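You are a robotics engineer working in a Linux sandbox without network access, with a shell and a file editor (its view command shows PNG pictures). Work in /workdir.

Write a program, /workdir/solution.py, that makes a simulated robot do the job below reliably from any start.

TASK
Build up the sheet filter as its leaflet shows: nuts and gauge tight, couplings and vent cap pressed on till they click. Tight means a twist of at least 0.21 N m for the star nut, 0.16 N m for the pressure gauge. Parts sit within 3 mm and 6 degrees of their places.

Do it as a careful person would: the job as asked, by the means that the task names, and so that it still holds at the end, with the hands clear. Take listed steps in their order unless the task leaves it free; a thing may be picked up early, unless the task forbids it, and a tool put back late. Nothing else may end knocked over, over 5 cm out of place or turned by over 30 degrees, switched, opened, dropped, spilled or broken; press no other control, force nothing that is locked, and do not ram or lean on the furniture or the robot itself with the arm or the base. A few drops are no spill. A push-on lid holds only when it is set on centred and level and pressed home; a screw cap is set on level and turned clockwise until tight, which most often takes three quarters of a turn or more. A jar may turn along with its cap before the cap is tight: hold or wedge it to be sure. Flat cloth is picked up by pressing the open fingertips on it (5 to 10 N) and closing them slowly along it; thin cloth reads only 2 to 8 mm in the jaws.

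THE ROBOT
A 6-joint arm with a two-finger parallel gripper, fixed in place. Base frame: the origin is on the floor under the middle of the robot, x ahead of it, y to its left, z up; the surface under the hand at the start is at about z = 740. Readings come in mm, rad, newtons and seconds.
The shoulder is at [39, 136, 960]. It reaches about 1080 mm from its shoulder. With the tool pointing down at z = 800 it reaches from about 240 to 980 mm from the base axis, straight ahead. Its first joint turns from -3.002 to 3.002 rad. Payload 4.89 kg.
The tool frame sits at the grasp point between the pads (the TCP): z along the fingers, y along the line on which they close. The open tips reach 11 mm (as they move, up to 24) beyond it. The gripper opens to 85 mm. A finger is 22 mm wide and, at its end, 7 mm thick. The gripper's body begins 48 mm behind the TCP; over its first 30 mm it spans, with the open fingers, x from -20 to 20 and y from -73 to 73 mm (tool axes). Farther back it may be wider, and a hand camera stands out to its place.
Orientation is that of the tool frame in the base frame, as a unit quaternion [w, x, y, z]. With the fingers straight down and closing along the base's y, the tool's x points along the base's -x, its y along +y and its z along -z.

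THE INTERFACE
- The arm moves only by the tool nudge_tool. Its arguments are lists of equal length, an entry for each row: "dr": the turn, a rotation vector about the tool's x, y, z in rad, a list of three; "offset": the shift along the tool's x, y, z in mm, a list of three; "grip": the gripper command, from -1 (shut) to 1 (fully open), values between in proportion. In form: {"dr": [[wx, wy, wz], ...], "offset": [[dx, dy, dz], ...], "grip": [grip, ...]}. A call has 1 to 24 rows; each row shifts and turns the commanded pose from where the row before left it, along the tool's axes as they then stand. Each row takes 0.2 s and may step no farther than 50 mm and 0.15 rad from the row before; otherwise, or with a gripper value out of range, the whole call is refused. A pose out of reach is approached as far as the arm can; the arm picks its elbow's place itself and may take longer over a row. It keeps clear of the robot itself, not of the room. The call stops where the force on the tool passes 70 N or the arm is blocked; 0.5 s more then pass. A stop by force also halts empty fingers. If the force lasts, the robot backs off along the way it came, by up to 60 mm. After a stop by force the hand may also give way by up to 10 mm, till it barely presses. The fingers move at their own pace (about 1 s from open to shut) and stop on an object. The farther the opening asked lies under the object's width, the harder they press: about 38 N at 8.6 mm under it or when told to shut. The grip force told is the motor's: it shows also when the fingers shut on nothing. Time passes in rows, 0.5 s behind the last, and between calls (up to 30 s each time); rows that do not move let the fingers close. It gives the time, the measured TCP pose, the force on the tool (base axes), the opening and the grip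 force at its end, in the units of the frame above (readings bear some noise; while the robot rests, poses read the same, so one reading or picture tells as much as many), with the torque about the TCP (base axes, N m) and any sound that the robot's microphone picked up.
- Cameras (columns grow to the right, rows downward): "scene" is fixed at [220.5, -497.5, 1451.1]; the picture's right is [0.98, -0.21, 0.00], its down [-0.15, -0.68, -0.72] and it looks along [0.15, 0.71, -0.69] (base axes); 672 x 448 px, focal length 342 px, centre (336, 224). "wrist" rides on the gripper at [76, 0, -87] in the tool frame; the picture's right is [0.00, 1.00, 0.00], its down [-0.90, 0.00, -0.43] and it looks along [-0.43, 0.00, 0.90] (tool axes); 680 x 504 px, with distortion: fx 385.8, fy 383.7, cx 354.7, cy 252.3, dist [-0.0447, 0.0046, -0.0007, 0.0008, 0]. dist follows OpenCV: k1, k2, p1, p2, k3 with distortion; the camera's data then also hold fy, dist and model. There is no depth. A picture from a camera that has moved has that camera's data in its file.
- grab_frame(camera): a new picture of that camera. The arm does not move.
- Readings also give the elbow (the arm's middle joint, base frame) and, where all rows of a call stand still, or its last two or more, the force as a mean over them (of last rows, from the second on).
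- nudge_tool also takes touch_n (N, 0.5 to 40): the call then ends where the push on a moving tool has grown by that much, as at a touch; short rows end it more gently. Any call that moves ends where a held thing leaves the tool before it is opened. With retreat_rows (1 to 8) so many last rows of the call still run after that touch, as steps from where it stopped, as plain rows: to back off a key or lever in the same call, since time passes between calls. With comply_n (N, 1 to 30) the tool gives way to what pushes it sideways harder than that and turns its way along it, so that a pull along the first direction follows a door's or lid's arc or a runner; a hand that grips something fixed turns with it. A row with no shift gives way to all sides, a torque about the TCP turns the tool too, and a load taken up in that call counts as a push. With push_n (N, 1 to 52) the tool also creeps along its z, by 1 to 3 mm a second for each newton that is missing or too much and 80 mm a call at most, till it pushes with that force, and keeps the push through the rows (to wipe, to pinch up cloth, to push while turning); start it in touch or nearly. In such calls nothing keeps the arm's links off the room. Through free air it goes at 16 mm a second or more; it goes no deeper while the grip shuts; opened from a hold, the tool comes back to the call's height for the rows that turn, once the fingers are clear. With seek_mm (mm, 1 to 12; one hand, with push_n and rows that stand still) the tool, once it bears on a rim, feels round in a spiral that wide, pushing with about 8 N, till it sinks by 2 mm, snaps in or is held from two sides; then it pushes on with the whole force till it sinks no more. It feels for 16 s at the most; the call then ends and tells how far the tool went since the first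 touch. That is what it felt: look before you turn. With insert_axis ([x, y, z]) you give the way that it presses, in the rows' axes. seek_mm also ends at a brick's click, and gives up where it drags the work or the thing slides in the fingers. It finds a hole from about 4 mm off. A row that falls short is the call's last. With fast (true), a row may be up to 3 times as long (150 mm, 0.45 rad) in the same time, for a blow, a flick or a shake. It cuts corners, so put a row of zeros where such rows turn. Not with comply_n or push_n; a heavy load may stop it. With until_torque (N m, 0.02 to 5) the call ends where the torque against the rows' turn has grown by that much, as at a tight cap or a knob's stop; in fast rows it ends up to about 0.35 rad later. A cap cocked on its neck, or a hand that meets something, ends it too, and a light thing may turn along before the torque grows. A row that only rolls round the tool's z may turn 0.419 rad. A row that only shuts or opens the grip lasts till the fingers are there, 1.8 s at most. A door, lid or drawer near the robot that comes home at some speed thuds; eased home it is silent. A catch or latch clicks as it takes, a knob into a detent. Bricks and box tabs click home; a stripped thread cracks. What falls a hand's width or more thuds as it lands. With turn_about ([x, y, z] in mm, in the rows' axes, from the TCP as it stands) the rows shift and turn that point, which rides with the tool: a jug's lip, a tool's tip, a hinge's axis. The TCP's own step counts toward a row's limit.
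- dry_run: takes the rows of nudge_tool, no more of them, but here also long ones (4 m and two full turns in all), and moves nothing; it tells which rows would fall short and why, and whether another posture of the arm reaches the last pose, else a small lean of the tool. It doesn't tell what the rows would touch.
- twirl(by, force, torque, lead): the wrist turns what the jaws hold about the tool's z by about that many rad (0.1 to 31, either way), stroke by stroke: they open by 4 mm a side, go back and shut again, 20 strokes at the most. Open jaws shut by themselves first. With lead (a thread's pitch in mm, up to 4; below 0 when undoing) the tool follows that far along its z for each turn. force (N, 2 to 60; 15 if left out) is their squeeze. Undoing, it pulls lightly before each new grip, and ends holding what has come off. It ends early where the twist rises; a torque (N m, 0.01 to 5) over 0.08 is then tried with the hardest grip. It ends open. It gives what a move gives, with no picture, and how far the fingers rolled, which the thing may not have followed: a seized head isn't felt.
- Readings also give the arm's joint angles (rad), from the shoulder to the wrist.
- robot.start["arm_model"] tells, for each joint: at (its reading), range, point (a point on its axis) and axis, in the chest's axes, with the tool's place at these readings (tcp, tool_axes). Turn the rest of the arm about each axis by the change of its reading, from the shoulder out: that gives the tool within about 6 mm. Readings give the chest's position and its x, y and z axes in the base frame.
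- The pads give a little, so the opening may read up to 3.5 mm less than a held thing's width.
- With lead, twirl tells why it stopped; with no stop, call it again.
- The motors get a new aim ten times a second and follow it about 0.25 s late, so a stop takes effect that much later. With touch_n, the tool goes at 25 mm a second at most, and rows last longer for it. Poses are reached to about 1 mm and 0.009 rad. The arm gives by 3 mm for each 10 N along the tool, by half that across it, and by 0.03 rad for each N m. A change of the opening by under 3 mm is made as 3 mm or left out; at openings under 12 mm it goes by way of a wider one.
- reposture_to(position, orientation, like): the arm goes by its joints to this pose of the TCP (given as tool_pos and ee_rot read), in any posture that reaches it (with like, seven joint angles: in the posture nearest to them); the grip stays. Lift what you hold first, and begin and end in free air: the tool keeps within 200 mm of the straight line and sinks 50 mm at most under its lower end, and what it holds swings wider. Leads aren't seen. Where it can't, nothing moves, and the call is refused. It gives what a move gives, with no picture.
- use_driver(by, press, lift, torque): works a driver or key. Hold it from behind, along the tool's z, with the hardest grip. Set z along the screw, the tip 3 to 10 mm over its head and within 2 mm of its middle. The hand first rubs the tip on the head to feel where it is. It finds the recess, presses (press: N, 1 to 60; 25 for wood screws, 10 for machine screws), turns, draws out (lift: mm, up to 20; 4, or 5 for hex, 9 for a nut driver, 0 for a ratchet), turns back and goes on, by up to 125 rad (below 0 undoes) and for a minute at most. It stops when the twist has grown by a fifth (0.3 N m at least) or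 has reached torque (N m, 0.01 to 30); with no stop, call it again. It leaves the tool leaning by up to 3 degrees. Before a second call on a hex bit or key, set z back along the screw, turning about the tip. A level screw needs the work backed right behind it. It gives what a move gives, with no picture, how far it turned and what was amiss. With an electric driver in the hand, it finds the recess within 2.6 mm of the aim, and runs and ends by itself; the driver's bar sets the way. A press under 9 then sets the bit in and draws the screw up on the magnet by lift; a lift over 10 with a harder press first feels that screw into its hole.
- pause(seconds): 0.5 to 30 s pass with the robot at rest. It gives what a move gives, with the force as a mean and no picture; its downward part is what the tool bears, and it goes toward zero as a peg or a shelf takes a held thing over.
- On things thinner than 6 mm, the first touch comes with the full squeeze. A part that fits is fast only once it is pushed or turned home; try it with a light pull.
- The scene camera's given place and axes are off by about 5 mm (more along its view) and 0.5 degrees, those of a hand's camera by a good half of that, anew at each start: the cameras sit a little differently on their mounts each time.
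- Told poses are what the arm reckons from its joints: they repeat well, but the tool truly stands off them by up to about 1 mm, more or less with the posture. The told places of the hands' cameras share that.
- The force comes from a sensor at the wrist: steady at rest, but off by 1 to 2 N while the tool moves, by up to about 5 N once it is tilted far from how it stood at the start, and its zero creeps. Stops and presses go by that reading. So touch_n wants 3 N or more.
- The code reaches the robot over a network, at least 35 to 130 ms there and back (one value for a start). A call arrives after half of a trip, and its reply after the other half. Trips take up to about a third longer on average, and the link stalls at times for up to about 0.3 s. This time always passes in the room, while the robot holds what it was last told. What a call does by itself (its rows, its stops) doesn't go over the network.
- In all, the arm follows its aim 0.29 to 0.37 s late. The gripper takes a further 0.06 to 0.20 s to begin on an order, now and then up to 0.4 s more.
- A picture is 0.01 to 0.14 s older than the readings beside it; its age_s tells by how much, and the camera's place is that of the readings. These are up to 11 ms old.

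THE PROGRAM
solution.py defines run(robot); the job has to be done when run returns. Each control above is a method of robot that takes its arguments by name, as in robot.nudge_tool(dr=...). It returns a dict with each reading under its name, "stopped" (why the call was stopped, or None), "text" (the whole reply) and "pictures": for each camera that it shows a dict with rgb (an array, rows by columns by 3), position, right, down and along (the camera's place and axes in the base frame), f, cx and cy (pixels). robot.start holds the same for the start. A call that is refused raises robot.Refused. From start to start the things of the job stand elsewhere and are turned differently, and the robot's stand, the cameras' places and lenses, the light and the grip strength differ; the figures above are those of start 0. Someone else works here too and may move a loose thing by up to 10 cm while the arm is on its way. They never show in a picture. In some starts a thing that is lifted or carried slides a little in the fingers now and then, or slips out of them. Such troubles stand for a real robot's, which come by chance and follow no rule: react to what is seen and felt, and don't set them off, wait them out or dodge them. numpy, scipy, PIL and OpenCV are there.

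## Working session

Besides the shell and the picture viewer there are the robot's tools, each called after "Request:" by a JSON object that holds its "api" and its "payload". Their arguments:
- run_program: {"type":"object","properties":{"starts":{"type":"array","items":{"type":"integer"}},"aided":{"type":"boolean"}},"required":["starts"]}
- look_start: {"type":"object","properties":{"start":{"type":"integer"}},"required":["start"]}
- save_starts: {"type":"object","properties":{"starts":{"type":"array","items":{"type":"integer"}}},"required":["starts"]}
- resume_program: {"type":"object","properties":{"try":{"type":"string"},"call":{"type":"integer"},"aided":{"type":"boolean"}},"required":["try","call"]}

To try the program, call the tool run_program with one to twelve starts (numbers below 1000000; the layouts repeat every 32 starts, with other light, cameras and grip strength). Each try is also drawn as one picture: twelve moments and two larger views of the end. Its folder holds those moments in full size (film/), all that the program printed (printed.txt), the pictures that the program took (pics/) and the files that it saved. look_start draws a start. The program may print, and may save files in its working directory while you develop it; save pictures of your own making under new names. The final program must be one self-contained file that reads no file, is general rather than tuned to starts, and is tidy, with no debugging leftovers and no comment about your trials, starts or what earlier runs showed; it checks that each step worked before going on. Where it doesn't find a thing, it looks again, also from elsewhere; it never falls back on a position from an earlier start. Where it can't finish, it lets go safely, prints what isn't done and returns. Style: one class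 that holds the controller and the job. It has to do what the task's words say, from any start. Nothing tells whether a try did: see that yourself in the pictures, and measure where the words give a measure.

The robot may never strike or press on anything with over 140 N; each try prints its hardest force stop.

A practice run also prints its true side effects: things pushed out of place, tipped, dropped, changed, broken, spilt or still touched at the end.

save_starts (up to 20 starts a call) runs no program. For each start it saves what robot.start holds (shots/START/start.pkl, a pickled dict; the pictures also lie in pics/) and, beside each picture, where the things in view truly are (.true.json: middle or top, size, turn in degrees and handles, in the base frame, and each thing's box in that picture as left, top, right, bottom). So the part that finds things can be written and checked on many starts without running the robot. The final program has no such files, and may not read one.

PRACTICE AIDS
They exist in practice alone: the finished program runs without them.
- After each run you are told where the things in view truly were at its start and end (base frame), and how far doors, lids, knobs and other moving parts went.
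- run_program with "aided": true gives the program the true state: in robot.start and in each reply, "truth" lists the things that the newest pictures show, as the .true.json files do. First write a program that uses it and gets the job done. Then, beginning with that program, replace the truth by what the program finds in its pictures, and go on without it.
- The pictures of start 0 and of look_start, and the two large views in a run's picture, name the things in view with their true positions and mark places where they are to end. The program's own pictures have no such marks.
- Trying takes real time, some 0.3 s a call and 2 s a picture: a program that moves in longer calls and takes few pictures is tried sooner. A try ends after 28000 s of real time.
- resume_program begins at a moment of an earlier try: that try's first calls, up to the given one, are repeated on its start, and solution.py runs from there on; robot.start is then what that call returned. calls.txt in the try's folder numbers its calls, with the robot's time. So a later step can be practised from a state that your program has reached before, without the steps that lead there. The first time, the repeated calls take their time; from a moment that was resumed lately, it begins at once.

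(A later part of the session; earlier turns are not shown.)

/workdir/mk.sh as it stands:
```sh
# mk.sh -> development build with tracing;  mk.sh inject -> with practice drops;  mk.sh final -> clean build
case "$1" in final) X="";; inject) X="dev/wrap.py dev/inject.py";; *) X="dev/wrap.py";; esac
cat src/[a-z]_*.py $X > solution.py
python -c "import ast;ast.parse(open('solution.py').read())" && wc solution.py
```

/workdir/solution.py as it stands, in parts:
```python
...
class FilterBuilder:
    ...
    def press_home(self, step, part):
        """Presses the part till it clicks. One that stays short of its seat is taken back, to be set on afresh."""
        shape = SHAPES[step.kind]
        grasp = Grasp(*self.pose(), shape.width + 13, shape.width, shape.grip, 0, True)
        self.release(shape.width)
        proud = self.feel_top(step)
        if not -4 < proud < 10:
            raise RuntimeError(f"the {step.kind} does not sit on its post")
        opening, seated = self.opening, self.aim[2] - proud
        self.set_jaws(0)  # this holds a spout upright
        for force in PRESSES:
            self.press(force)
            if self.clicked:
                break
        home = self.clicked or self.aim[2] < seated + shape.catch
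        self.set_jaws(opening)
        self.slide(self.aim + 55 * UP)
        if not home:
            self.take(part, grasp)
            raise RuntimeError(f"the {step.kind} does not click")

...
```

```bash
cd /workdir; cat > dev/t.py <<'E'
from dev.ed import *
sub(J, "home = self.clicked or self.aim[2] < seated + shape.catch", "home = self.aim[2] - seated < (4 if self.clicked else shape.catch)")
E
python -m dev.t; sh mk.sh final; rm -rf src_bak_044; cp -r src src_bak_044; cp solution.py old/solution_044.py; sed -n 420,560p solution.py
```

```text
 1458 10155 79196 solution.py
            if len(seen) < 2 or fit.hits < 0.45:
                continue
            fit = fit_outline(seen, FLAT_FACE, fit.place, fit.axes, [3, 3, 4, 0.15, 0.05, 0.03, 0.3], (4, 2.5, 1.5, 1))
            kind = flat_kind(seen, fit)
            if fit.hits > 0.6:
                found.append(settled(Part(kind, fit.place - SHAPES[kind].height * fit.axes[:, 2], fit.axes, fit.hits)))
    return found


def flat_kind(views, fit):
    """Plates tell by their colour, the cover by its nipple."""
    face = fit.place + oblong(0, 0, 0, 80, 40, 8)[:, :3] @ fit.axes.T
    for tint in ("blue", "red"):
        if np.mean([lookup(shade(view, tint), project(view, face)) for view in views]) > 0.3:
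            return tint + " plate"
    nipple = fit.place + np.vstack([ring(0, 0, z, 3, 8) for z in (2, 6, 10)])[:, :3] @ fit.axes.T
    contrast = [length(lookup(view.soft, project(view, nipple)) - np.median(lookup(view.soft, project(view, face)), 0))
                for view in views]
    return "cover" if np.mean(contrast) > 2.5 else "sheet"


def close_up(view, place):
    """The view turned toward a place and scaled to 0.7 mm a pixel there, with its edge field as the picture."""
    along = (place - view.origin) / length(place - view.origin)
    axes = view.axes @ Rotation.align_vectors([along @ view.axes], [UP])[0].as_matrix()
    focal = length(place - view.origin) / 0.7
    camera = np.array([[focal, 0, 70], [0, focal, 70], [0, 0, 1]])
    soft = cv2.warpPerspective(view.soft, camera @ axes.T @ view.axes @ np.linalg.inv(view.camera), (141, 141),
                               flags=cv2.INTER_CUBIC, borderMode=cv2.BORDER_REPLICATE)
    return view._replace(axes=axes, camera=camera, soft=edge_field(soft))


def seen_edges(shape, circles, eye):
    """The points and tangents of a turned part's rims and flanks that show broadside from eye, in the part's frame."""
    rows = [np.hstack([circles[:, :3], np.cross(UP, circles[:, 3:])])]
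    radii, tops = np.array(shape.profile).T
    for radius, low, top in zip(radii, [0, *tops], tops):
        for flank in radius * heading(bearing(eye) + np.array([-1, 1]) * np.arccos(min(radius / length(eye[:2]), 1))):
            rows.append([[*flank[:2], z, *UP] for z in np.arange(low + 1, top, 1.8)])
    rows = np.vstack(rows)
    ray = rows[:, None, :3] + np.arange(1.5, 40, 1.5)[:, None] * eye / length(eye)
    solid = np.array([0, *(radii - 0.4), 0])
    solid[-2] -= shape.ripple
    hidden = length(ray[..., :2]) < solid[np.searchsorted([0.2, *(tops - 0.2)], ray[..., 2])]
    return np.hsplit(rows[~hidden.any(1) & (abs(rows[:, 3:] @ eye) < 0.8 * length(eye))], 2)


def match_turned(views, kind, place, floors):
    """The pose near a place, out of those in which a turned part can lie, that explains the most edges. Edges that
    all run one way count for nothing."""
    shape = SHAPES[kind]
    middle, place = shape.grip * UP, np.array([*place[:2], max(place[2] - 3, TABLE + 10)])
    circles = np.vstack(rims(shape) + [ring(0, 0, z, radius, 14) for radius, z in shape.bores])
    crops = [close_up(view, place) for view in views]
    windows = [np.lib.stride_tricks.sliding_window_view(crop.soft, (41, 41)) for crop in crops]
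    places = place + np.stack(np.meshgrid(*[np.arange(-9.6, 9.7, 0.8)] * 2, np.arange(-11, 11.1)), -1).reshape(-1, 3)
    shifts = [np.clip(np.rint(project(crop, places)).astype(int) - 50, 0, 40) for crop in crops]
    above_floor = places[:, 2] - TABLE - lift_needed(places[:, None] * [1, 1, 0] + TABLE * UP, 0, floors, 0)
    best, most = None, -np.inf
    for tilt in shape.rests:
        yaws = np.arange(0, 360, 10) if tilt % 180 else np.arange(0, 60 if shape.ripple else 1, 10)
        for yaw in yaws:
            axes = Rotation.from_euler("ZYZ", [yaw, tilt, 30], degrees=True).as_matrix()
            total, count = 0, 0
            for crop, window, shift in zip(crops, windows, shifts):
                points, tangents = seen_edges(shape, circles, (crop.origin - place) @ axes + middle)
                at, factor = edge_marks(crop, place + (points - middle) @ axes.T, tangents @ axes.T)
                columns, rows = np.clip(np.rint(at).astype(int) - 20, 0, 100).T
                factor -= factor.mean()
                total += np.tensordot(factor, window[rows, columns], 1).real[shift[:, 1], shift[:, 0]]
                count += np.vdot(factor, factor).real
            aloft = above_floor + ((hull(shape) - middle) @ axes[2]).min()
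            merit = (total / count - 0.08 * ramp(aloft, 1.5, 3) - (aloft < -1.5 - shape.ripple) - 0.2) * np.sqrt(count)
            k = merit.argmax()
            if merit[k] > most:
                most = merit[k]
                best = Part(kind, places[k] - axes @ middle, axes, total[k] / count - 2 / np.sqrt(count))
    return best


def find_turned(views, kind, place, boxes):
    """The turned part near a place, scored by its edges and its colour, if two views show the place."""
    shape, seen = SHAPES[kind], best_views(views, place, 18)
    if len(seen) < 2:
        return None
    part = match_turned(seen, kind, place, [block for block in boxes if min(block[2:4]) > 5.5])
    body = middle_of(part) + np.array(list(product((-0.22, 0, 0.22), repeat=3))) * shape.width
    colour = max(np.mean(lookup(shade(view, shape.cues[0][0]), project(view, body))) for view in seen)
    return settled(part._replace(score=part.score + 0.2 * min(colour, 0.6)))


# ---------------------------------------------------------------- the arm and what is in its way

PIVOT, MAST = np.array([60.0, 0.0, 960.0]), np.array([-95.0, -172.0, 960.0])
UPPER_ARM, FOREARM, SIDE_STEP, WRIST_LINK, HAND = 425.0, 392.0, 134.0, 100.0, 242.0
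STRETCH, ROLL_LIMIT, LINK_RESERVE, CAMERA = 813.0, 2.97, 12.0, np.array([76.0, 0.0, -87.0])
DRIFT = 0.06  # how far outward the yielding arm carries the tool for each newton that it pushes down
Posture = namedtuple("Posture", "azimuth distance height pitch lean roll")


def hand_axes(yaw, tilt=0.0):
    """Tool axes with x toward yaw and the fingers down, then tilted about the closing line to point toward yaw."""
    ahead, tilt = heading(np.asarray(yaw + 0.0 * tilt)), np.asarray(tilt + 0.0 * yaw)[..., None]
    x, z = ahead * np.cos(tilt) + UP * np.sin(tilt), ahead * np.sin(tilt) - UP * np.cos(tilt)
    return np.stack([x, np.cross(z, x), z], -1)


def tip_reach(opening):
    return np.sqrt(57.1 ** 2 - (opening / 2 - 4.9) ** 2) - 32.0


def posture_of(place, axes):
    """The arm's azimuth, the wrist's distance and height from the shoulder, and the hand's pitch, lean and roll."""
    x, z = axes[..., 0], axes[..., 2]
    wrist = place - HAND * z - PIVOT
    azimuth = bearing(wrist) - np.arcsin(np.minimum(SIDE_STEP / length(wrist[..., :2]), 1))
    ahead = heading(azimuth)
    pitch = np.arctan2(np.vecdot(z, ahead), -z[..., 2])
    link = -ahead * np.cos(pitch)[..., None] - UP * np.sin(pitch)[..., None]
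    joint = wrist + WRIST_LINK * link
    return Posture(azimuth, np.vecdot(joint, ahead), joint[..., 2], pitch, np.arcsin(np.vecdot(z, np.cross(UP, ahead))),
                   np.arctan2(np.vecdot(np.cross(link, x), z), np.vecdot(link, x)))


def axes_of(posture):
    ahead = heading(posture.azimuth)
    pitch, lean, roll = (angle[..., None] for angle in posture[3:])
    link = -np.cos(pitch) * ahead - np.sin(pitch) * UP
    z = np.cos(lean) * (np.sin(pitch) * ahead - np.cos(pitch) * UP) + np.sin(lean) * np.cross(UP, ahead)
    x = np.cos(roll) * link + np.sin(roll) * np.cross(z, link)
    return np.stack([x, np.cross(z, x), z], -1)


def elbow_of(posture):
    """The elbow's distance and height from the shoulder."""
    span = np.hypot(posture.distance, posture.height)
    rise = np.arctan2(posture.height, posture.distance) + np.arccos(
        np.clip((UPPER_ARM ** 2 + span ** 2 - FOREARM ** 2) / (2 * UPPER_ARM * span), -1, 1))
    return UPPER_ARM * np.cos(rise), UPPER_ARM * np.sin(rise)
```

Request:
{"api": "run_program", "payload": {"starts": [209,210,211,212,213,214,215,216,217]}}

```text
start 209: the program ran to its end; ended at 1464 s after 578 calls; force stops 0; side effects: none; picture: runs/044_start209/film.png
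truly, at the start (base frame, mm): filter sheet middle [323.0, 509.0, 754.0], turned -64.0 degrees; filter plate middle [498.0, 296.0, 746.0], turned -72.0 degrees; filter sheet middle [397.0, 545.0, 754.0], turned -64.0 degrees; filter plate middle [776.0, 277.0, 746.0], turned 108.0 degrees; filter sheet middle [470.0, 581.0, 754.0], turned -64.0 degrees; filter plate middle [771.0, 102.0, 746.0], turned 41.0 degrees; filter sheet middle [544.0, 617.0, 754.0], turned -64.0 degrees; pressure cover middle [818.0, 405.0, 752.0], turned -57.0 degrees; thrust collar middle [1008.0, 250.0, 744.0], turned -173.0 degrees; thrust collar middle [912.0, 339.0, 744.0], turned 137.0 degrees; star nut middle [993.0, 325.0, 750.0], turned 0.0 degrees; star nut middle [706.0, 173.0, 750.0], turned 59.0 degrees; pressure gauge middle [712.0, 486.0, 755.0], turned -160.0 degrees; hose coupling middle [439.0, 403.0, 750.0], turned 38.0 degrees; hose coupling middle [577.0, 782.0, 750.0], turned -99.0 degrees; vent cap middle [411.0, 741.0, 749.0], turned 58.0 degrees
truly, at the end (base frame, mm): filter sheet middle [633.0, 421.0, 796.0], turned 135.0 degrees; filter plate middle [632.0, 421.0, 788.0], turned 135.0 degrees; filter sheet middle [633.0, 421.0, 828.0], turned 135.0 degrees; filter plate middle [633.0, 421.0, 804.0], turned 135.0 degrees; filter sheet middle [632.0, 421.0, 780.0], turned 135.0 degrees; filter plate middle [633.0, 422.0, 820.0], turned -45.0 degrees; filter sheet middle [633.0, 421.0, 812.0], turned 135.0 degrees; pressure cover middle [633.0, 421.0, 842.0], turned -45.0 degrees; thrust collar middle [596.0, 458.0, 848.0], turned 137.0 degrees; thrust collar middle [669.0, 384.0, 848.0], turned 81.0 degrees; star nut middle [596.0, 458.0, 863.0], turned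 -32.0 degrees; star nut middle [669.0, 384.0, 863.0], turned 32.0 degrees; pressure gauge middle [580.0, 369.0, 785.0], turned -149.0 degrees; hose coupling middle [538.0, 411.0, 792.0], turned -135.0 degrees; hose coupling middle [623.0, 326.0, 792.0], turned 157.0 degrees; vent cap middle [633.0, 421.0, 853.0], turned -86.0 degrees
red plate: the red plate slipped out of the fingers
sheet: the sheet slipped out of the fingers
The filter is built up.

start 210: the program ran to its end; ended at 1315 s after 504 calls; force stops 0; side effects: none; picture: runs/044_start210/film.png
truly, at the start (base frame, mm): filter sheet middle [306.0, 318.0, 754.0], turned -50.0 degrees; filter plate middle [627.0, 21.0, 746.0], turned 169.0 degrees; filter sheet middle [368.0, 371.0, 754.0], turned -50.0 degrees; filter plate middle [452.0, 112.0, 746.0], turned 78.0 degrees; filter sheet middle [431.0, 424.0, 754.0], turned -50.0 degrees; filter plate middle [736.0, 115.0, 746.0], turned 107.0 degrees; filter sheet middle [494.0, 476.0, 754.0], turned -50.0 degrees; pressure cover middle [845.0, 248.0, 752.0], turned -42.0 degrees; thrust collar middle [720.0, 321.0, 744.0], turned 25.0 degrees; star nut middle [936.0, 79.0, 750.0], turned -71.0 degrees; star nut middle [846.0, 140.0, 750.0], turned -163.0 degrees; pressure gauge middle [511.0, 578.0, 755.0], turned 33.0 degrees; hose coupling middle [448.0, 610.0, 750.0], turned -100.0 degrees; hose coupling middle [364.0, 518.0, 750.0], turned 55.0 degrees; vent cap middle [391.0, 591.0, 749.0], turned 97.0 degrees; sheet rest middle [400.0, 397.0, 746.0], turned -50.0 degrees
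truly, at the end (base frame, mm): filter sheet middle [598.0, 315.0, 812.0], turned -45.0 degrees; filter plate middle [598.0, 315.0, 820.0], turned 135.0 degrees; filter sheet middle [597.0, 315.0, 796.0], turned -45.0 degrees; filter plate middle [598.0, 315.0, 804.0], turned -45.0 degrees; filter sheet middle [597.0, 315.0, 780.0], turned -45.0 degrees; filter plate middle [597.0, 315.0, 788.0], turned 135.0 degrees; filter sheet middle [598.0, 315.0, 828.0], turned -45.0 degrees; pressure cover middle [598.0, 314.0, 842.0], turned -45.0 degrees; thrust collar middle [634.0, 278.0, 848.0], turned -23.0 degrees; thrust collar middle [560.0, 352.0, 848.0], turned -178.0 degrees; star nut middle [634.0, 278.0, 863.0], turned -65.0 degrees; star nut middle [561.0, 351.0, 863.0], turned 167.0 degrees; pressure gauge middle [545.0, 262.0, 785.0], turned 44.0 degrees; hose coupling middle [502.0, 304.0, 792.0], turned 102.0 degrees; hose coupling middle [587.0, 220.0, 792.0], turned -126.0 degrees; vent cap middle [598.0, 314.0, 853.0], turned -49.0 degrees
The filter is built up.

start 211: the program ran to its end; ended at 1349 s after 529 calls; force stops 0; side effects: none; picture: runs/044_start211/film.png
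truly, at the start (base frame, mm): filter sheet middle [376.0, 484.0, 754.0], turned -38.0 degrees; filter plate middle [654.0, 172.0, 746.0], turned -117.0 degrees; filter sheet middle [426.0, 549.0, 754.0], turned -38.0 degrees; filter plate middle [747.0, 253.0, 746.0], turned -45.0 degrees; filter sheet middle [476.0, 613.0, 754.0], turned -38.0 degrees; filter plate middle [842.0, 173.0, 746.0], turned -135.0 degrees; filter sheet middle [527.0, 678.0, 754.0], turned -38.0 degrees; pressure cover middle [806.0, 395.0, 752.0], turned -54.0 degrees; star nut middle [670.0, 534.0, 750.0], turned -174.0 degrees; star nut middle [993.0, 244.0, 750.0], turned 103.0 degrees; pressure gauge middle [606.0, 810.0, 755.0], turned -107.0 degrees; hose coupling middle [354.0, 686.0, 750.0], turned -104.0 degrees; hose coupling middle [310.0, 616.0, 750.0], turned -98.0 degrees; vent cap middle [541.0, 758.0, 749.0], turned -27.0 degrees; sheet rest middle [451.0, 581.0, 746.0], turned -38.0 degrees
truly, at the end (base frame, mm): filter sheet middle [632.0, 421.0, 796.0], turned -45.0 degrees; filter plate middle [632.0, 422.0, 820.0], turned 135.0 degrees; filter sheet middle [634.0, 421.0, 828.0], turned -45.0 degrees; filter plate middle [633.0, 422.0, 804.0], turned -45.0 degrees; filter sheet middle [633.0, 421.0, 812.0], turned -45.0 degrees; filter plate middle [633.0, 422.0, 788.0], turned 135.0 degrees; filter sheet middle [632.0, 422.0, 780.0], turned -45.0 degrees; pressure cover middle [633.0, 421.0, 842.0], turned -45.0 degrees; thrust collar middle [669.0, 384.0, 848.0], turned -158.0 degrees; thrust collar middle [596.0, 457.0, 848.0], turned 155.0 degrees; star nut middle [669.0, 384.0, 863.0], turned 175.0 degrees; star nut middle [596.0, 458.0, 863.0], turned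 111.0 degrees; pressure gauge middle [580.0, 369.0, 785.0], turned -100.0 degrees; hose coupling middle [538.0, 411.0, 792.0], turned 105.0 degrees; hose coupling middle [623.0, 326.0, 792.0], turned 101.0 degrees; vent cap middle [633.0, 421.0, 853.0], turned -123.0 degrees
The filter is built up.

start 212: the program ran to its end; ended at 1438 s after 559 calls; force stops 0; side effects: none; picture: runs/044_start212/film.png
truly, at the start (base frame, mm): filter sheet middle [570.0, 337.0, 754.0], turned -110.0 degrees; filter plate middle [482.0, -112.0, 746.0], turned -57.0 degrees; filter sheet middle [647.0, 309.0, 754.0], turned -110.0 degrees; filter plate middle [614.0, -151.0, 746.0], turned -82.0 degrees; filter sheet middle [725.0, 281.0, 754.0], turned -110.0 degrees; filter plate middle [722.0, -191.0, 746.0], turned -79.0 degrees; filter sheet middle [802.0, 253.0, 754.0], turned -110.0 degrees; pressure cover middle [810.0, -91.0, 752.0], turned -85.0 degrees; thrust collar middle [652.0, -302.0, 744.0], turned 162.0 degrees; thrust collar middle [900.0, -265.0, 744.0], turned 18.0 degrees; star nut middle [827.0, 19.0, 750.0], turned -139.0 degrees; star nut middle [763.0, -299.0, 750.0], turned 152.0 degrees; pressure gauge middle [481.0, 41.0, 755.0], turned -173.0 degrees; hose coupling middle [776.0, 527.0, 750.0], turned 176.0 degrees; hose coupling middle [969.0, 336.0, 750.0], turned -159.0 degrees; vent cap middle [820.0, 445.0, 749.0], turned -44.0 degrees
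truly, at the end (base frame, mm): filter sheet middle [696.0, 50.0, 812.0], turned 90.0 degrees; filter plate middle [695.0, 50.0, 820.0], turned 90.0 degrees; filter sheet middle [695.0, 50.0, 828.0], turned 90.0 degrees; filter plate middle [695.0, 50.0, 804.0], turned -90.0 degrees; filter sheet middle [694.0, 50.0, 780.0], turned 90.0 degrees; filter plate middle [695.0, 50.0, 788.0], turned -90.0 degrees; filter sheet middle [695.0, 50.0, 796.0], turned 90.0 degrees; pressure cover middle [695.0, 49.0, 842.0], turned -90.0 degrees; thrust collar middle [696.0, 102.0, 848.0], turned 112.0 degrees; thrust collar middle [696.0, -2.0, 848.0], turned 10.0 degrees; star nut middle [695.0, -2.0, 863.0], turned -175.0 degrees; star nut middle [695.0, 102.0, 863.0], turned -174.0 degrees; pressure gauge middle [621.0, 50.0, 785.0], turned -151.0 degrees; hose coupling middle [621.0, 110.0, 792.0], turned -51.0 degrees; hose coupling middle [621.0, -10.0, 792.0], turned -154.0 degrees; vent cap middle [695.0, 49.0, 853.0], turned -155.0 degrees
blue plate: the blue plate slipped out of the fingers
sheet: the sheet slipped out of the fingers
blue plate: the blue plate slipped out of the fingers
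collar: the collar slipped out of the fingers
The filter is built up.

start 213: the program ran to its end; ended at 1434 s after 538 calls; force stops 0; side effects: none; picture: runs/044_start213/film.png
truly, at the start (base frame, mm): filter sheet middle [404.0, 566.0, 754.0], turned -50.0 degrees; filter plate middle [605.0, 231.0, 746.0], turned -175.0 degrees; filter sheet middle [467.0, 618.0, 754.0], turned -50.0 degrees; filter plate middle [472.0, 374.0, 746.0], turned -79.0 degrees; filter sheet middle [529.0, 671.0, 754.0], turned -50.0 degrees; filter plate middle [998.0, 401.0, 746.0], turned -51.0 degrees; filter sheet middle [592.0, 724.0, 754.0], turned -50.0 degrees; pressure cover middle [847.0, 476.0, 752.0], turned -42.0 degrees; thrust collar middle [713.0, 283.0, 744.0], turned 39.0 degrees; thrust collar middle [788.0, 203.0, 744.0], turned 32.0 degrees; star nut middle [777.0, 335.0, 750.0], turned -27.0 degrees; star nut middle [813.0, 283.0, 750.0], turned 75.0 degrees; pressure gauge middle [529.0, 824.0, 755.0], turned -126.0 degrees; hose coupling middle [553.0, 889.0, 750.0], turned 9.0 degrees; hose coupling middle [327.0, 526.0, 750.0], turned -159.0 degrees; vent cap middle [741.0, 600.0, 749.0], turned 30.0 degrees
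truly, at the end (base frame, mm): filter sheet middle [633.0, 492.0, 796.0], turned 135.0 degrees; filter plate middle [632.0, 492.0, 820.0], turned 135.0 degrees; filter sheet middle [633.0, 492.0, 828.0], turned 135.0 degrees; filter plate middle [633.0, 493.0, 804.0], turned 135.0 degrees; filter sheet middle [633.0, 492.0, 812.0], turned 135.0 degrees; filter plate middle [633.0, 492.0, 788.0], turned -45.0 degrees; filter sheet middle [633.0, 492.0, 780.0], turned 135.0 degrees; pressure cover middle [633.0, 492.0, 842.0], turned -45.0 degrees; thrust collar middle [670.0, 455.0, 848.0], turned -23.0 degrees; thrust collar middle [596.0, 529.0, 848.0], turned -23.0 degrees; star nut middle [670.0, 455.0, 863.0], turned -66.0 degrees; star nut middle [596.0, 528.0, 863.0], turned 52.0 degrees; pressure gauge middle [581.0, 439.0, 785.0], turned -120.0 degrees; hose coupling middle [538.0, 481.0, 792.0], turned -175.0 degrees; hose coupling middle [623.0, 397.0, 792.0], turned -21.0 degrees; vent cap middle [633.0, 492.0, 853.0], turned -47.0 degrees
The filter is built up.

start 214: the program ran to its end; ended at 1387 s after 529 calls; force stops 0; side effects: none; picture: runs/044_start214/film.png
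truly, at the start (base frame, mm): filter sheet middle [413.0, 442.0, 754.0], turned -30.0 degrees; filter plate middle [613.0, 143.0, 746.0], turned 80.0 degrees; filter sheet middle [453.0, 514.0, 754.0], turned -30.0 degrees; filter plate middle [746.0, 279.0, 746.0], turned -53.0 degrees; filter sheet middle [494.0, 585.0, 754.0], turned -30.0 degrees; filter plate middle [854.0, 344.0, 746.0], turned 106.0 degrees; filter sheet middle [534.0, 656.0, 754.0], turned -30.0 degrees; pressure cover middle [1035.0, 371.0, 752.0], turned -25.0 degrees; star nut middle [720.0, 200.0, 750.0], turned 96.0 degrees; star nut middle [988.0, 307.0, 750.0], turned -138.0 degrees; pressure gauge middle [765.0, 531.0, 755.0], turned 45.0 degrees; hose coupling middle [531.0, 332.0, 750.0], turned 155.0 degrees; hose coupling middle [254.0, 611.0, 750.0], turned -12.0 degrees; vent cap middle [356.0, 644.0, 749.0], turned 106.0 degrees; sheet rest middle [473.0, 549.0, 746.0], turned -30.0 degrees
truly, at the end (base frame, mm): filter sheet middle [668.0, 456.0, 780.0], turned -45.0 degrees; filter plate middle [668.0, 457.0, 820.0], turned -45.0 degrees; filter sheet middle [668.0, 457.0, 796.0], turned -45.0 degrees; filter plate middle [668.0, 457.0, 804.0], turned -45.0 degrees; filter sheet middle [668.0, 457.0, 828.0], turned -45.0 degrees; filter plate middle [667.0, 456.0, 788.0], turned 135.0 degrees; filter sheet middle [668.0, 456.0, 812.0], turned -45.0 degrees; pressure cover middle [668.0, 456.0, 842.0], turned 135.0 degrees; thrust collar middle [705.0, 419.0, 848.0], turned -3.0 degrees; thrust collar middle [632.0, 493.0, 848.0], turned -112.0 degrees; star nut middle [631.0, 493.0, 863.0], turned 111.0 degrees; star nut middle [705.0, 419.0, 863.0], turned 176.0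 degrees; pressure gauge middle [616.0, 404.0, 785.0], turned 64.0 degrees; hose coupling middle [574.0, 446.0, 792.0], turned -34.0 degrees; hose coupling middle [658.0, 361.0, 792.0], turned 180.0 degrees; vent cap middle [668.0, 456.0, 853.0], turned 14.0 degrees
The filter is built up.

start 215: the program ran to its end; ended at 1366 s after 538 calls; force stops 0; side effects: bp bag2 was pushed out of place; bp cup was pushed out of place; picture: runs/044_start215/film.png
truly, at the start (base frame, mm): filter sheet middle [336.0, 374.0, 754.0], turned -52.0 degrees; filter plate middle [780.0, 191.0, 746.0], turned 42.0 degrees; filter sheet middle [401.0, 424.0, 754.0], turned -52.0 degrees; filter plate middle [450.0, 238.0, 746.0], turned -31.0 degrees; filter sheet middle [465.0, 475.0, 754.0], turned -52.0 degrees; filter plate middle [1042.0, 190.0, 746.0], turned 57.0 degrees; filter sheet middle [530.0, 525.0, 754.0], turned -52.0 degrees; pressure cover middle [692.0, 423.0, 752.0], turned -50.0 degrees; thrust collar middle [780.0, 272.0, 744.0], turned -114.0 degrees; thrust collar middle [644.0, -5.0, 744.0], turned 166.0 degrees; star nut middle [868.0, 172.0, 750.0], turned -145.0 degrees; star nut middle [920.0, 121.0, 750.0], turned 174.0 degrees; pressure gauge middle [425.0, 621.0, 755.0], turned -20.0 degrees; hose coupling middle [319.0, 497.0, 750.0], turned -114.0 degrees; hose coupling middle [338.0, 717.0, 750.0], turned -117.0 degrees; vent cap middle [640.0, 503.0, 749.0], turned -31.0 degrees
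truly, at the end (base frame, mm): filter sheet middle [633.0, 350.0, 796.0], turned -45.0 degrees; filter plate middle [633.0, 350.0, 820.0], turned -45.0 degrees; filter sheet middle [633.0, 350.0, 780.0], turned -45.0 degrees; filter plate middle [634.0, 351.0, 804.0], turned -45.0 degrees; filter sheet middle [633.0, 350.0, 812.0], turned -45.0 degrees; filter plate middle [633.0, 351.0, 788.0], turned -45.0 degrees; filter sheet middle [633.0, 350.0, 828.0], turned -45.0 degrees; pressure cover middle [633.0, 350.0, 842.0], turned -45.0 degrees; thrust collar middle [670.0, 313.0, 848.0], turned 176.0 degrees; thrust collar middle [596.0, 387.0, 848.0], turned 130.0 degrees; star nut middle [596.0, 387.0, 863.0], turned 160.0 degrees; star nut middle [670.0, 313.0, 863.0], turned 166.0 degrees; pressure gauge middle [581.0, 298.0, 785.0], turned -12.0 degrees; hose coupling middle [538.0, 340.0, 792.0], turned 86.0 degrees; hose coupling middle [623.0, 255.0, 792.0], turned -14.0 degrees; vent cap middle [633.0, 350.0, 853.0], turned -107.0 degrees
collar: the jaws did not close on the collar
red coupling: the red coupling slipped out of the fingers
The filter is built up.

start 216: the program ran to its end; ended at 1361 s after 516 calls; force stops 0; side effects: none; picture: runs/044_start216/film.png
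truly, at the start (base frame, mm): filter sheet middle [329.0, 447.0, 754.0], turned -53.0 degrees; filter plate middle [698.0, 54.0, 746.0], turned 132.0 degrees; filter sheet middle [395.0, 496.0, 754.0], turned -53.0 degrees; filter plate middle [712.0, 210.0, 746.0], turned -40.0 degrees; filter sheet middle [460.0, 545.0, 754.0], turned -53.0 degrees; filter plate middle [551.0, 179.0, 746.0], turned -39.0 degrees; filter sheet middle [526.0, 594.0, 754.0], turned -53.0 degrees; pressure cover middle [845.0, 271.0, 752.0], turned -149.0 degrees; thrust collar middle [1000.0, 268.0, 744.0], turned 19.0 degrees; thrust collar middle [785.0, 394.0, 744.0], turned 124.0 degrees; star nut middle [838.0, 85.0, 750.0], turned -41.0 degrees; star nut middle [912.0, 215.0, 750.0], turned 124.0 degrees; pressure gauge middle [276.0, 600.0, 755.0], turned -45.0 degrees; hose coupling middle [462.0, 386.0, 750.0], turned 90.0 degrees; hose coupling middle [526.0, 303.0, 750.0], turned -139.0 degrees; vent cap middle [444.0, 658.0, 749.0], turned 133.0 degrees
truly, at the end (base frame, mm): filter sheet middle [633.0, 421.0, 780.0], turned 135.0 degrees; filter plate middle [633.0, 421.0, 820.0], turned 135.0 degrees; filter sheet middle [633.0, 420.0, 828.0], turned 135.0 degrees; filter plate middle [633.0, 421.0, 804.0], turned -45.0 degrees; filter sheet middle [633.0, 421.0, 796.0], turned 135.0 degrees; filter plate middle [634.0, 421.0, 788.0], turned -45.0 degrees; filter sheet middle [633.0, 421.0, 812.0], turned 135.0 degrees; pressure cover middle [634.0, 421.0, 842.0], turned 135.0 degrees; thrust collar middle [596.0, 458.0, 848.0], turned -22.0 degrees; thrust collar middle [670.0, 384.0, 848.0], turned 63.0 degrees; star nut middle [670.0, 384.0, 863.0], turned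 -5.0 degrees; star nut middle [596.0, 457.0, 863.0], turned 111.0 degrees; pressure gauge middle [581.0, 368.0, 785.0], turned -83.0 degrees; hose coupling middle [538.0, 411.0, 792.0], turned -105.0 degrees; hose coupling middle [623.0, 326.0, 792.0], turned 128.0 degrees; vent cap middle [634.0, 421.0, 853.0], turned 38.0 degrees
The filter is built up.

start 217: the program ran to its end; ended at 1501 s after 586 calls; force stops 0; side effects: none; picture: runs/044_start217/film.png
truly, at the start (base frame, mm): filter sheet middle [371.0, 371.0, 754.0], turned -45.0 degrees; filter plate middle [458.0, 101.0, 746.0], turned -49.0 degrees; filter sheet middle [429.0, 429.0, 754.0], turned -45.0 degrees; filter plate middle [744.0, 215.0, 746.0], turned -114.0 degrees; filter sheet middle [487.0, 487.0, 754.0], turned -45.0 degrees; filter plate middle [463.0, 252.0, 746.0], turned 138.0 degrees; filter sheet middle [545.0, 545.0, 754.0], turned -45.0 degrees; pressure cover middle [759.0, -48.0, 752.0], turned -128.0 degrees; thrust collar middle [724.0, 359.0, 744.0], turned 62.0 degrees; thrust collar middle [810.0, 78.0, 744.0], turned 93.0 degrees; star nut middle [949.0, 281.0, 750.0], turned 176.0 degrees; star nut middle [924.0, 163.0, 750.0], turned 120.0 degrees; pressure gauge middle [347.0, 302.0, 755.0], turned 39.0 degrees; hose coupling middle [259.0, 550.0, 750.0], turned 168.0 degrees; hose coupling middle [377.0, 578.0, 750.0], turned 146.0 degrees; vent cap middle [314.0, 525.0, 749.0], turned -171.0 degrees
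truly, at the end (base frame, mm): filter sheet middle [597.0, 315.0, 812.0], turned -45.0 degrees; filter plate middle [597.0, 315.0, 820.0], turned -45.0 degrees; filter sheet middle [597.0, 315.0, 828.0], turned -45.0 degrees; filter plate middle [599.0, 315.0, 804.0], turned 135.0 degrees; filter sheet middle [597.0, 315.0, 780.0], turned -45.0 degrees; filter plate middle [597.0, 315.0, 788.0], turned -45.0 degrees; filter sheet middle [599.0, 315.0, 796.0], turned -45.0 degrees; pressure cover middle [598.0, 315.0, 842.0], turned 135.0 degrees; thrust collar middle [634.0, 279.0, 848.0], turned -3.0 degrees; thrust collar middle [560.0, 351.0, 848.0], turned 48.0 degrees; star nut middle [561.0, 351.0, 863.0], turned 173.0 degrees; star nut middle [634.0, 278.0, 863.0], turned 177.0 degrees; pressure gauge middle [545.0, 262.0, 785.0], turned 66.0 degrees; hose coupling middle [503.0, 305.0, 792.0], turned -61.0 degrees; hose coupling middle [588.0, 220.0, 793.0], turned -81.0 degrees; vent cap middle [598.0, 315.0, 853.0], turned 98.0 degrees
blue plate: the jaws did not close on the blue plate
red plate: the red plate slipped out of the fingers
nut: the nut slipped out of the fingers
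nut: the nut slipped out of the fingers
The filter is built up.
```

```bash
cd /workdir; ls; ls runs | tail -20; ls runs/044_start215; cat runs/044_start215/printed.txt; ls runs/044_start215/film; wc -l runs/044_start215/calls.txt
```

```text
dev
mk.sh
old
pics
runs
shots
solution.py
src
src_bak_029
src_bak_030
src_bak_033
src_bak_034
src_bak_039
src_bak_043
src_bak_044
start0
042_start73
042_start81
043_start200
043_start201
043_start202
043_start203
043_start204
043_start205
043_start206
043_start207
043_start208
044_start209
044_start210
044_start211
044_start212
044_start213
044_start214
044_start215
044_start216
044_start217
calls.txt
film
film.png
pics
printed.txt
solution.py
collar: the jaws did not close on the collar
red coupling: the red coupling slipped out of the fingers
The filter is built up.
00_0s.png
01_40s.png
02_66s.png
03_143s.png
04_206s.png
05_259s.png
06_357s.png
07_450s.png
08_728s.png
09_1058s.png
10_1176s.png
11_1366s.png
538 runs/044_start215/calls.txt
```

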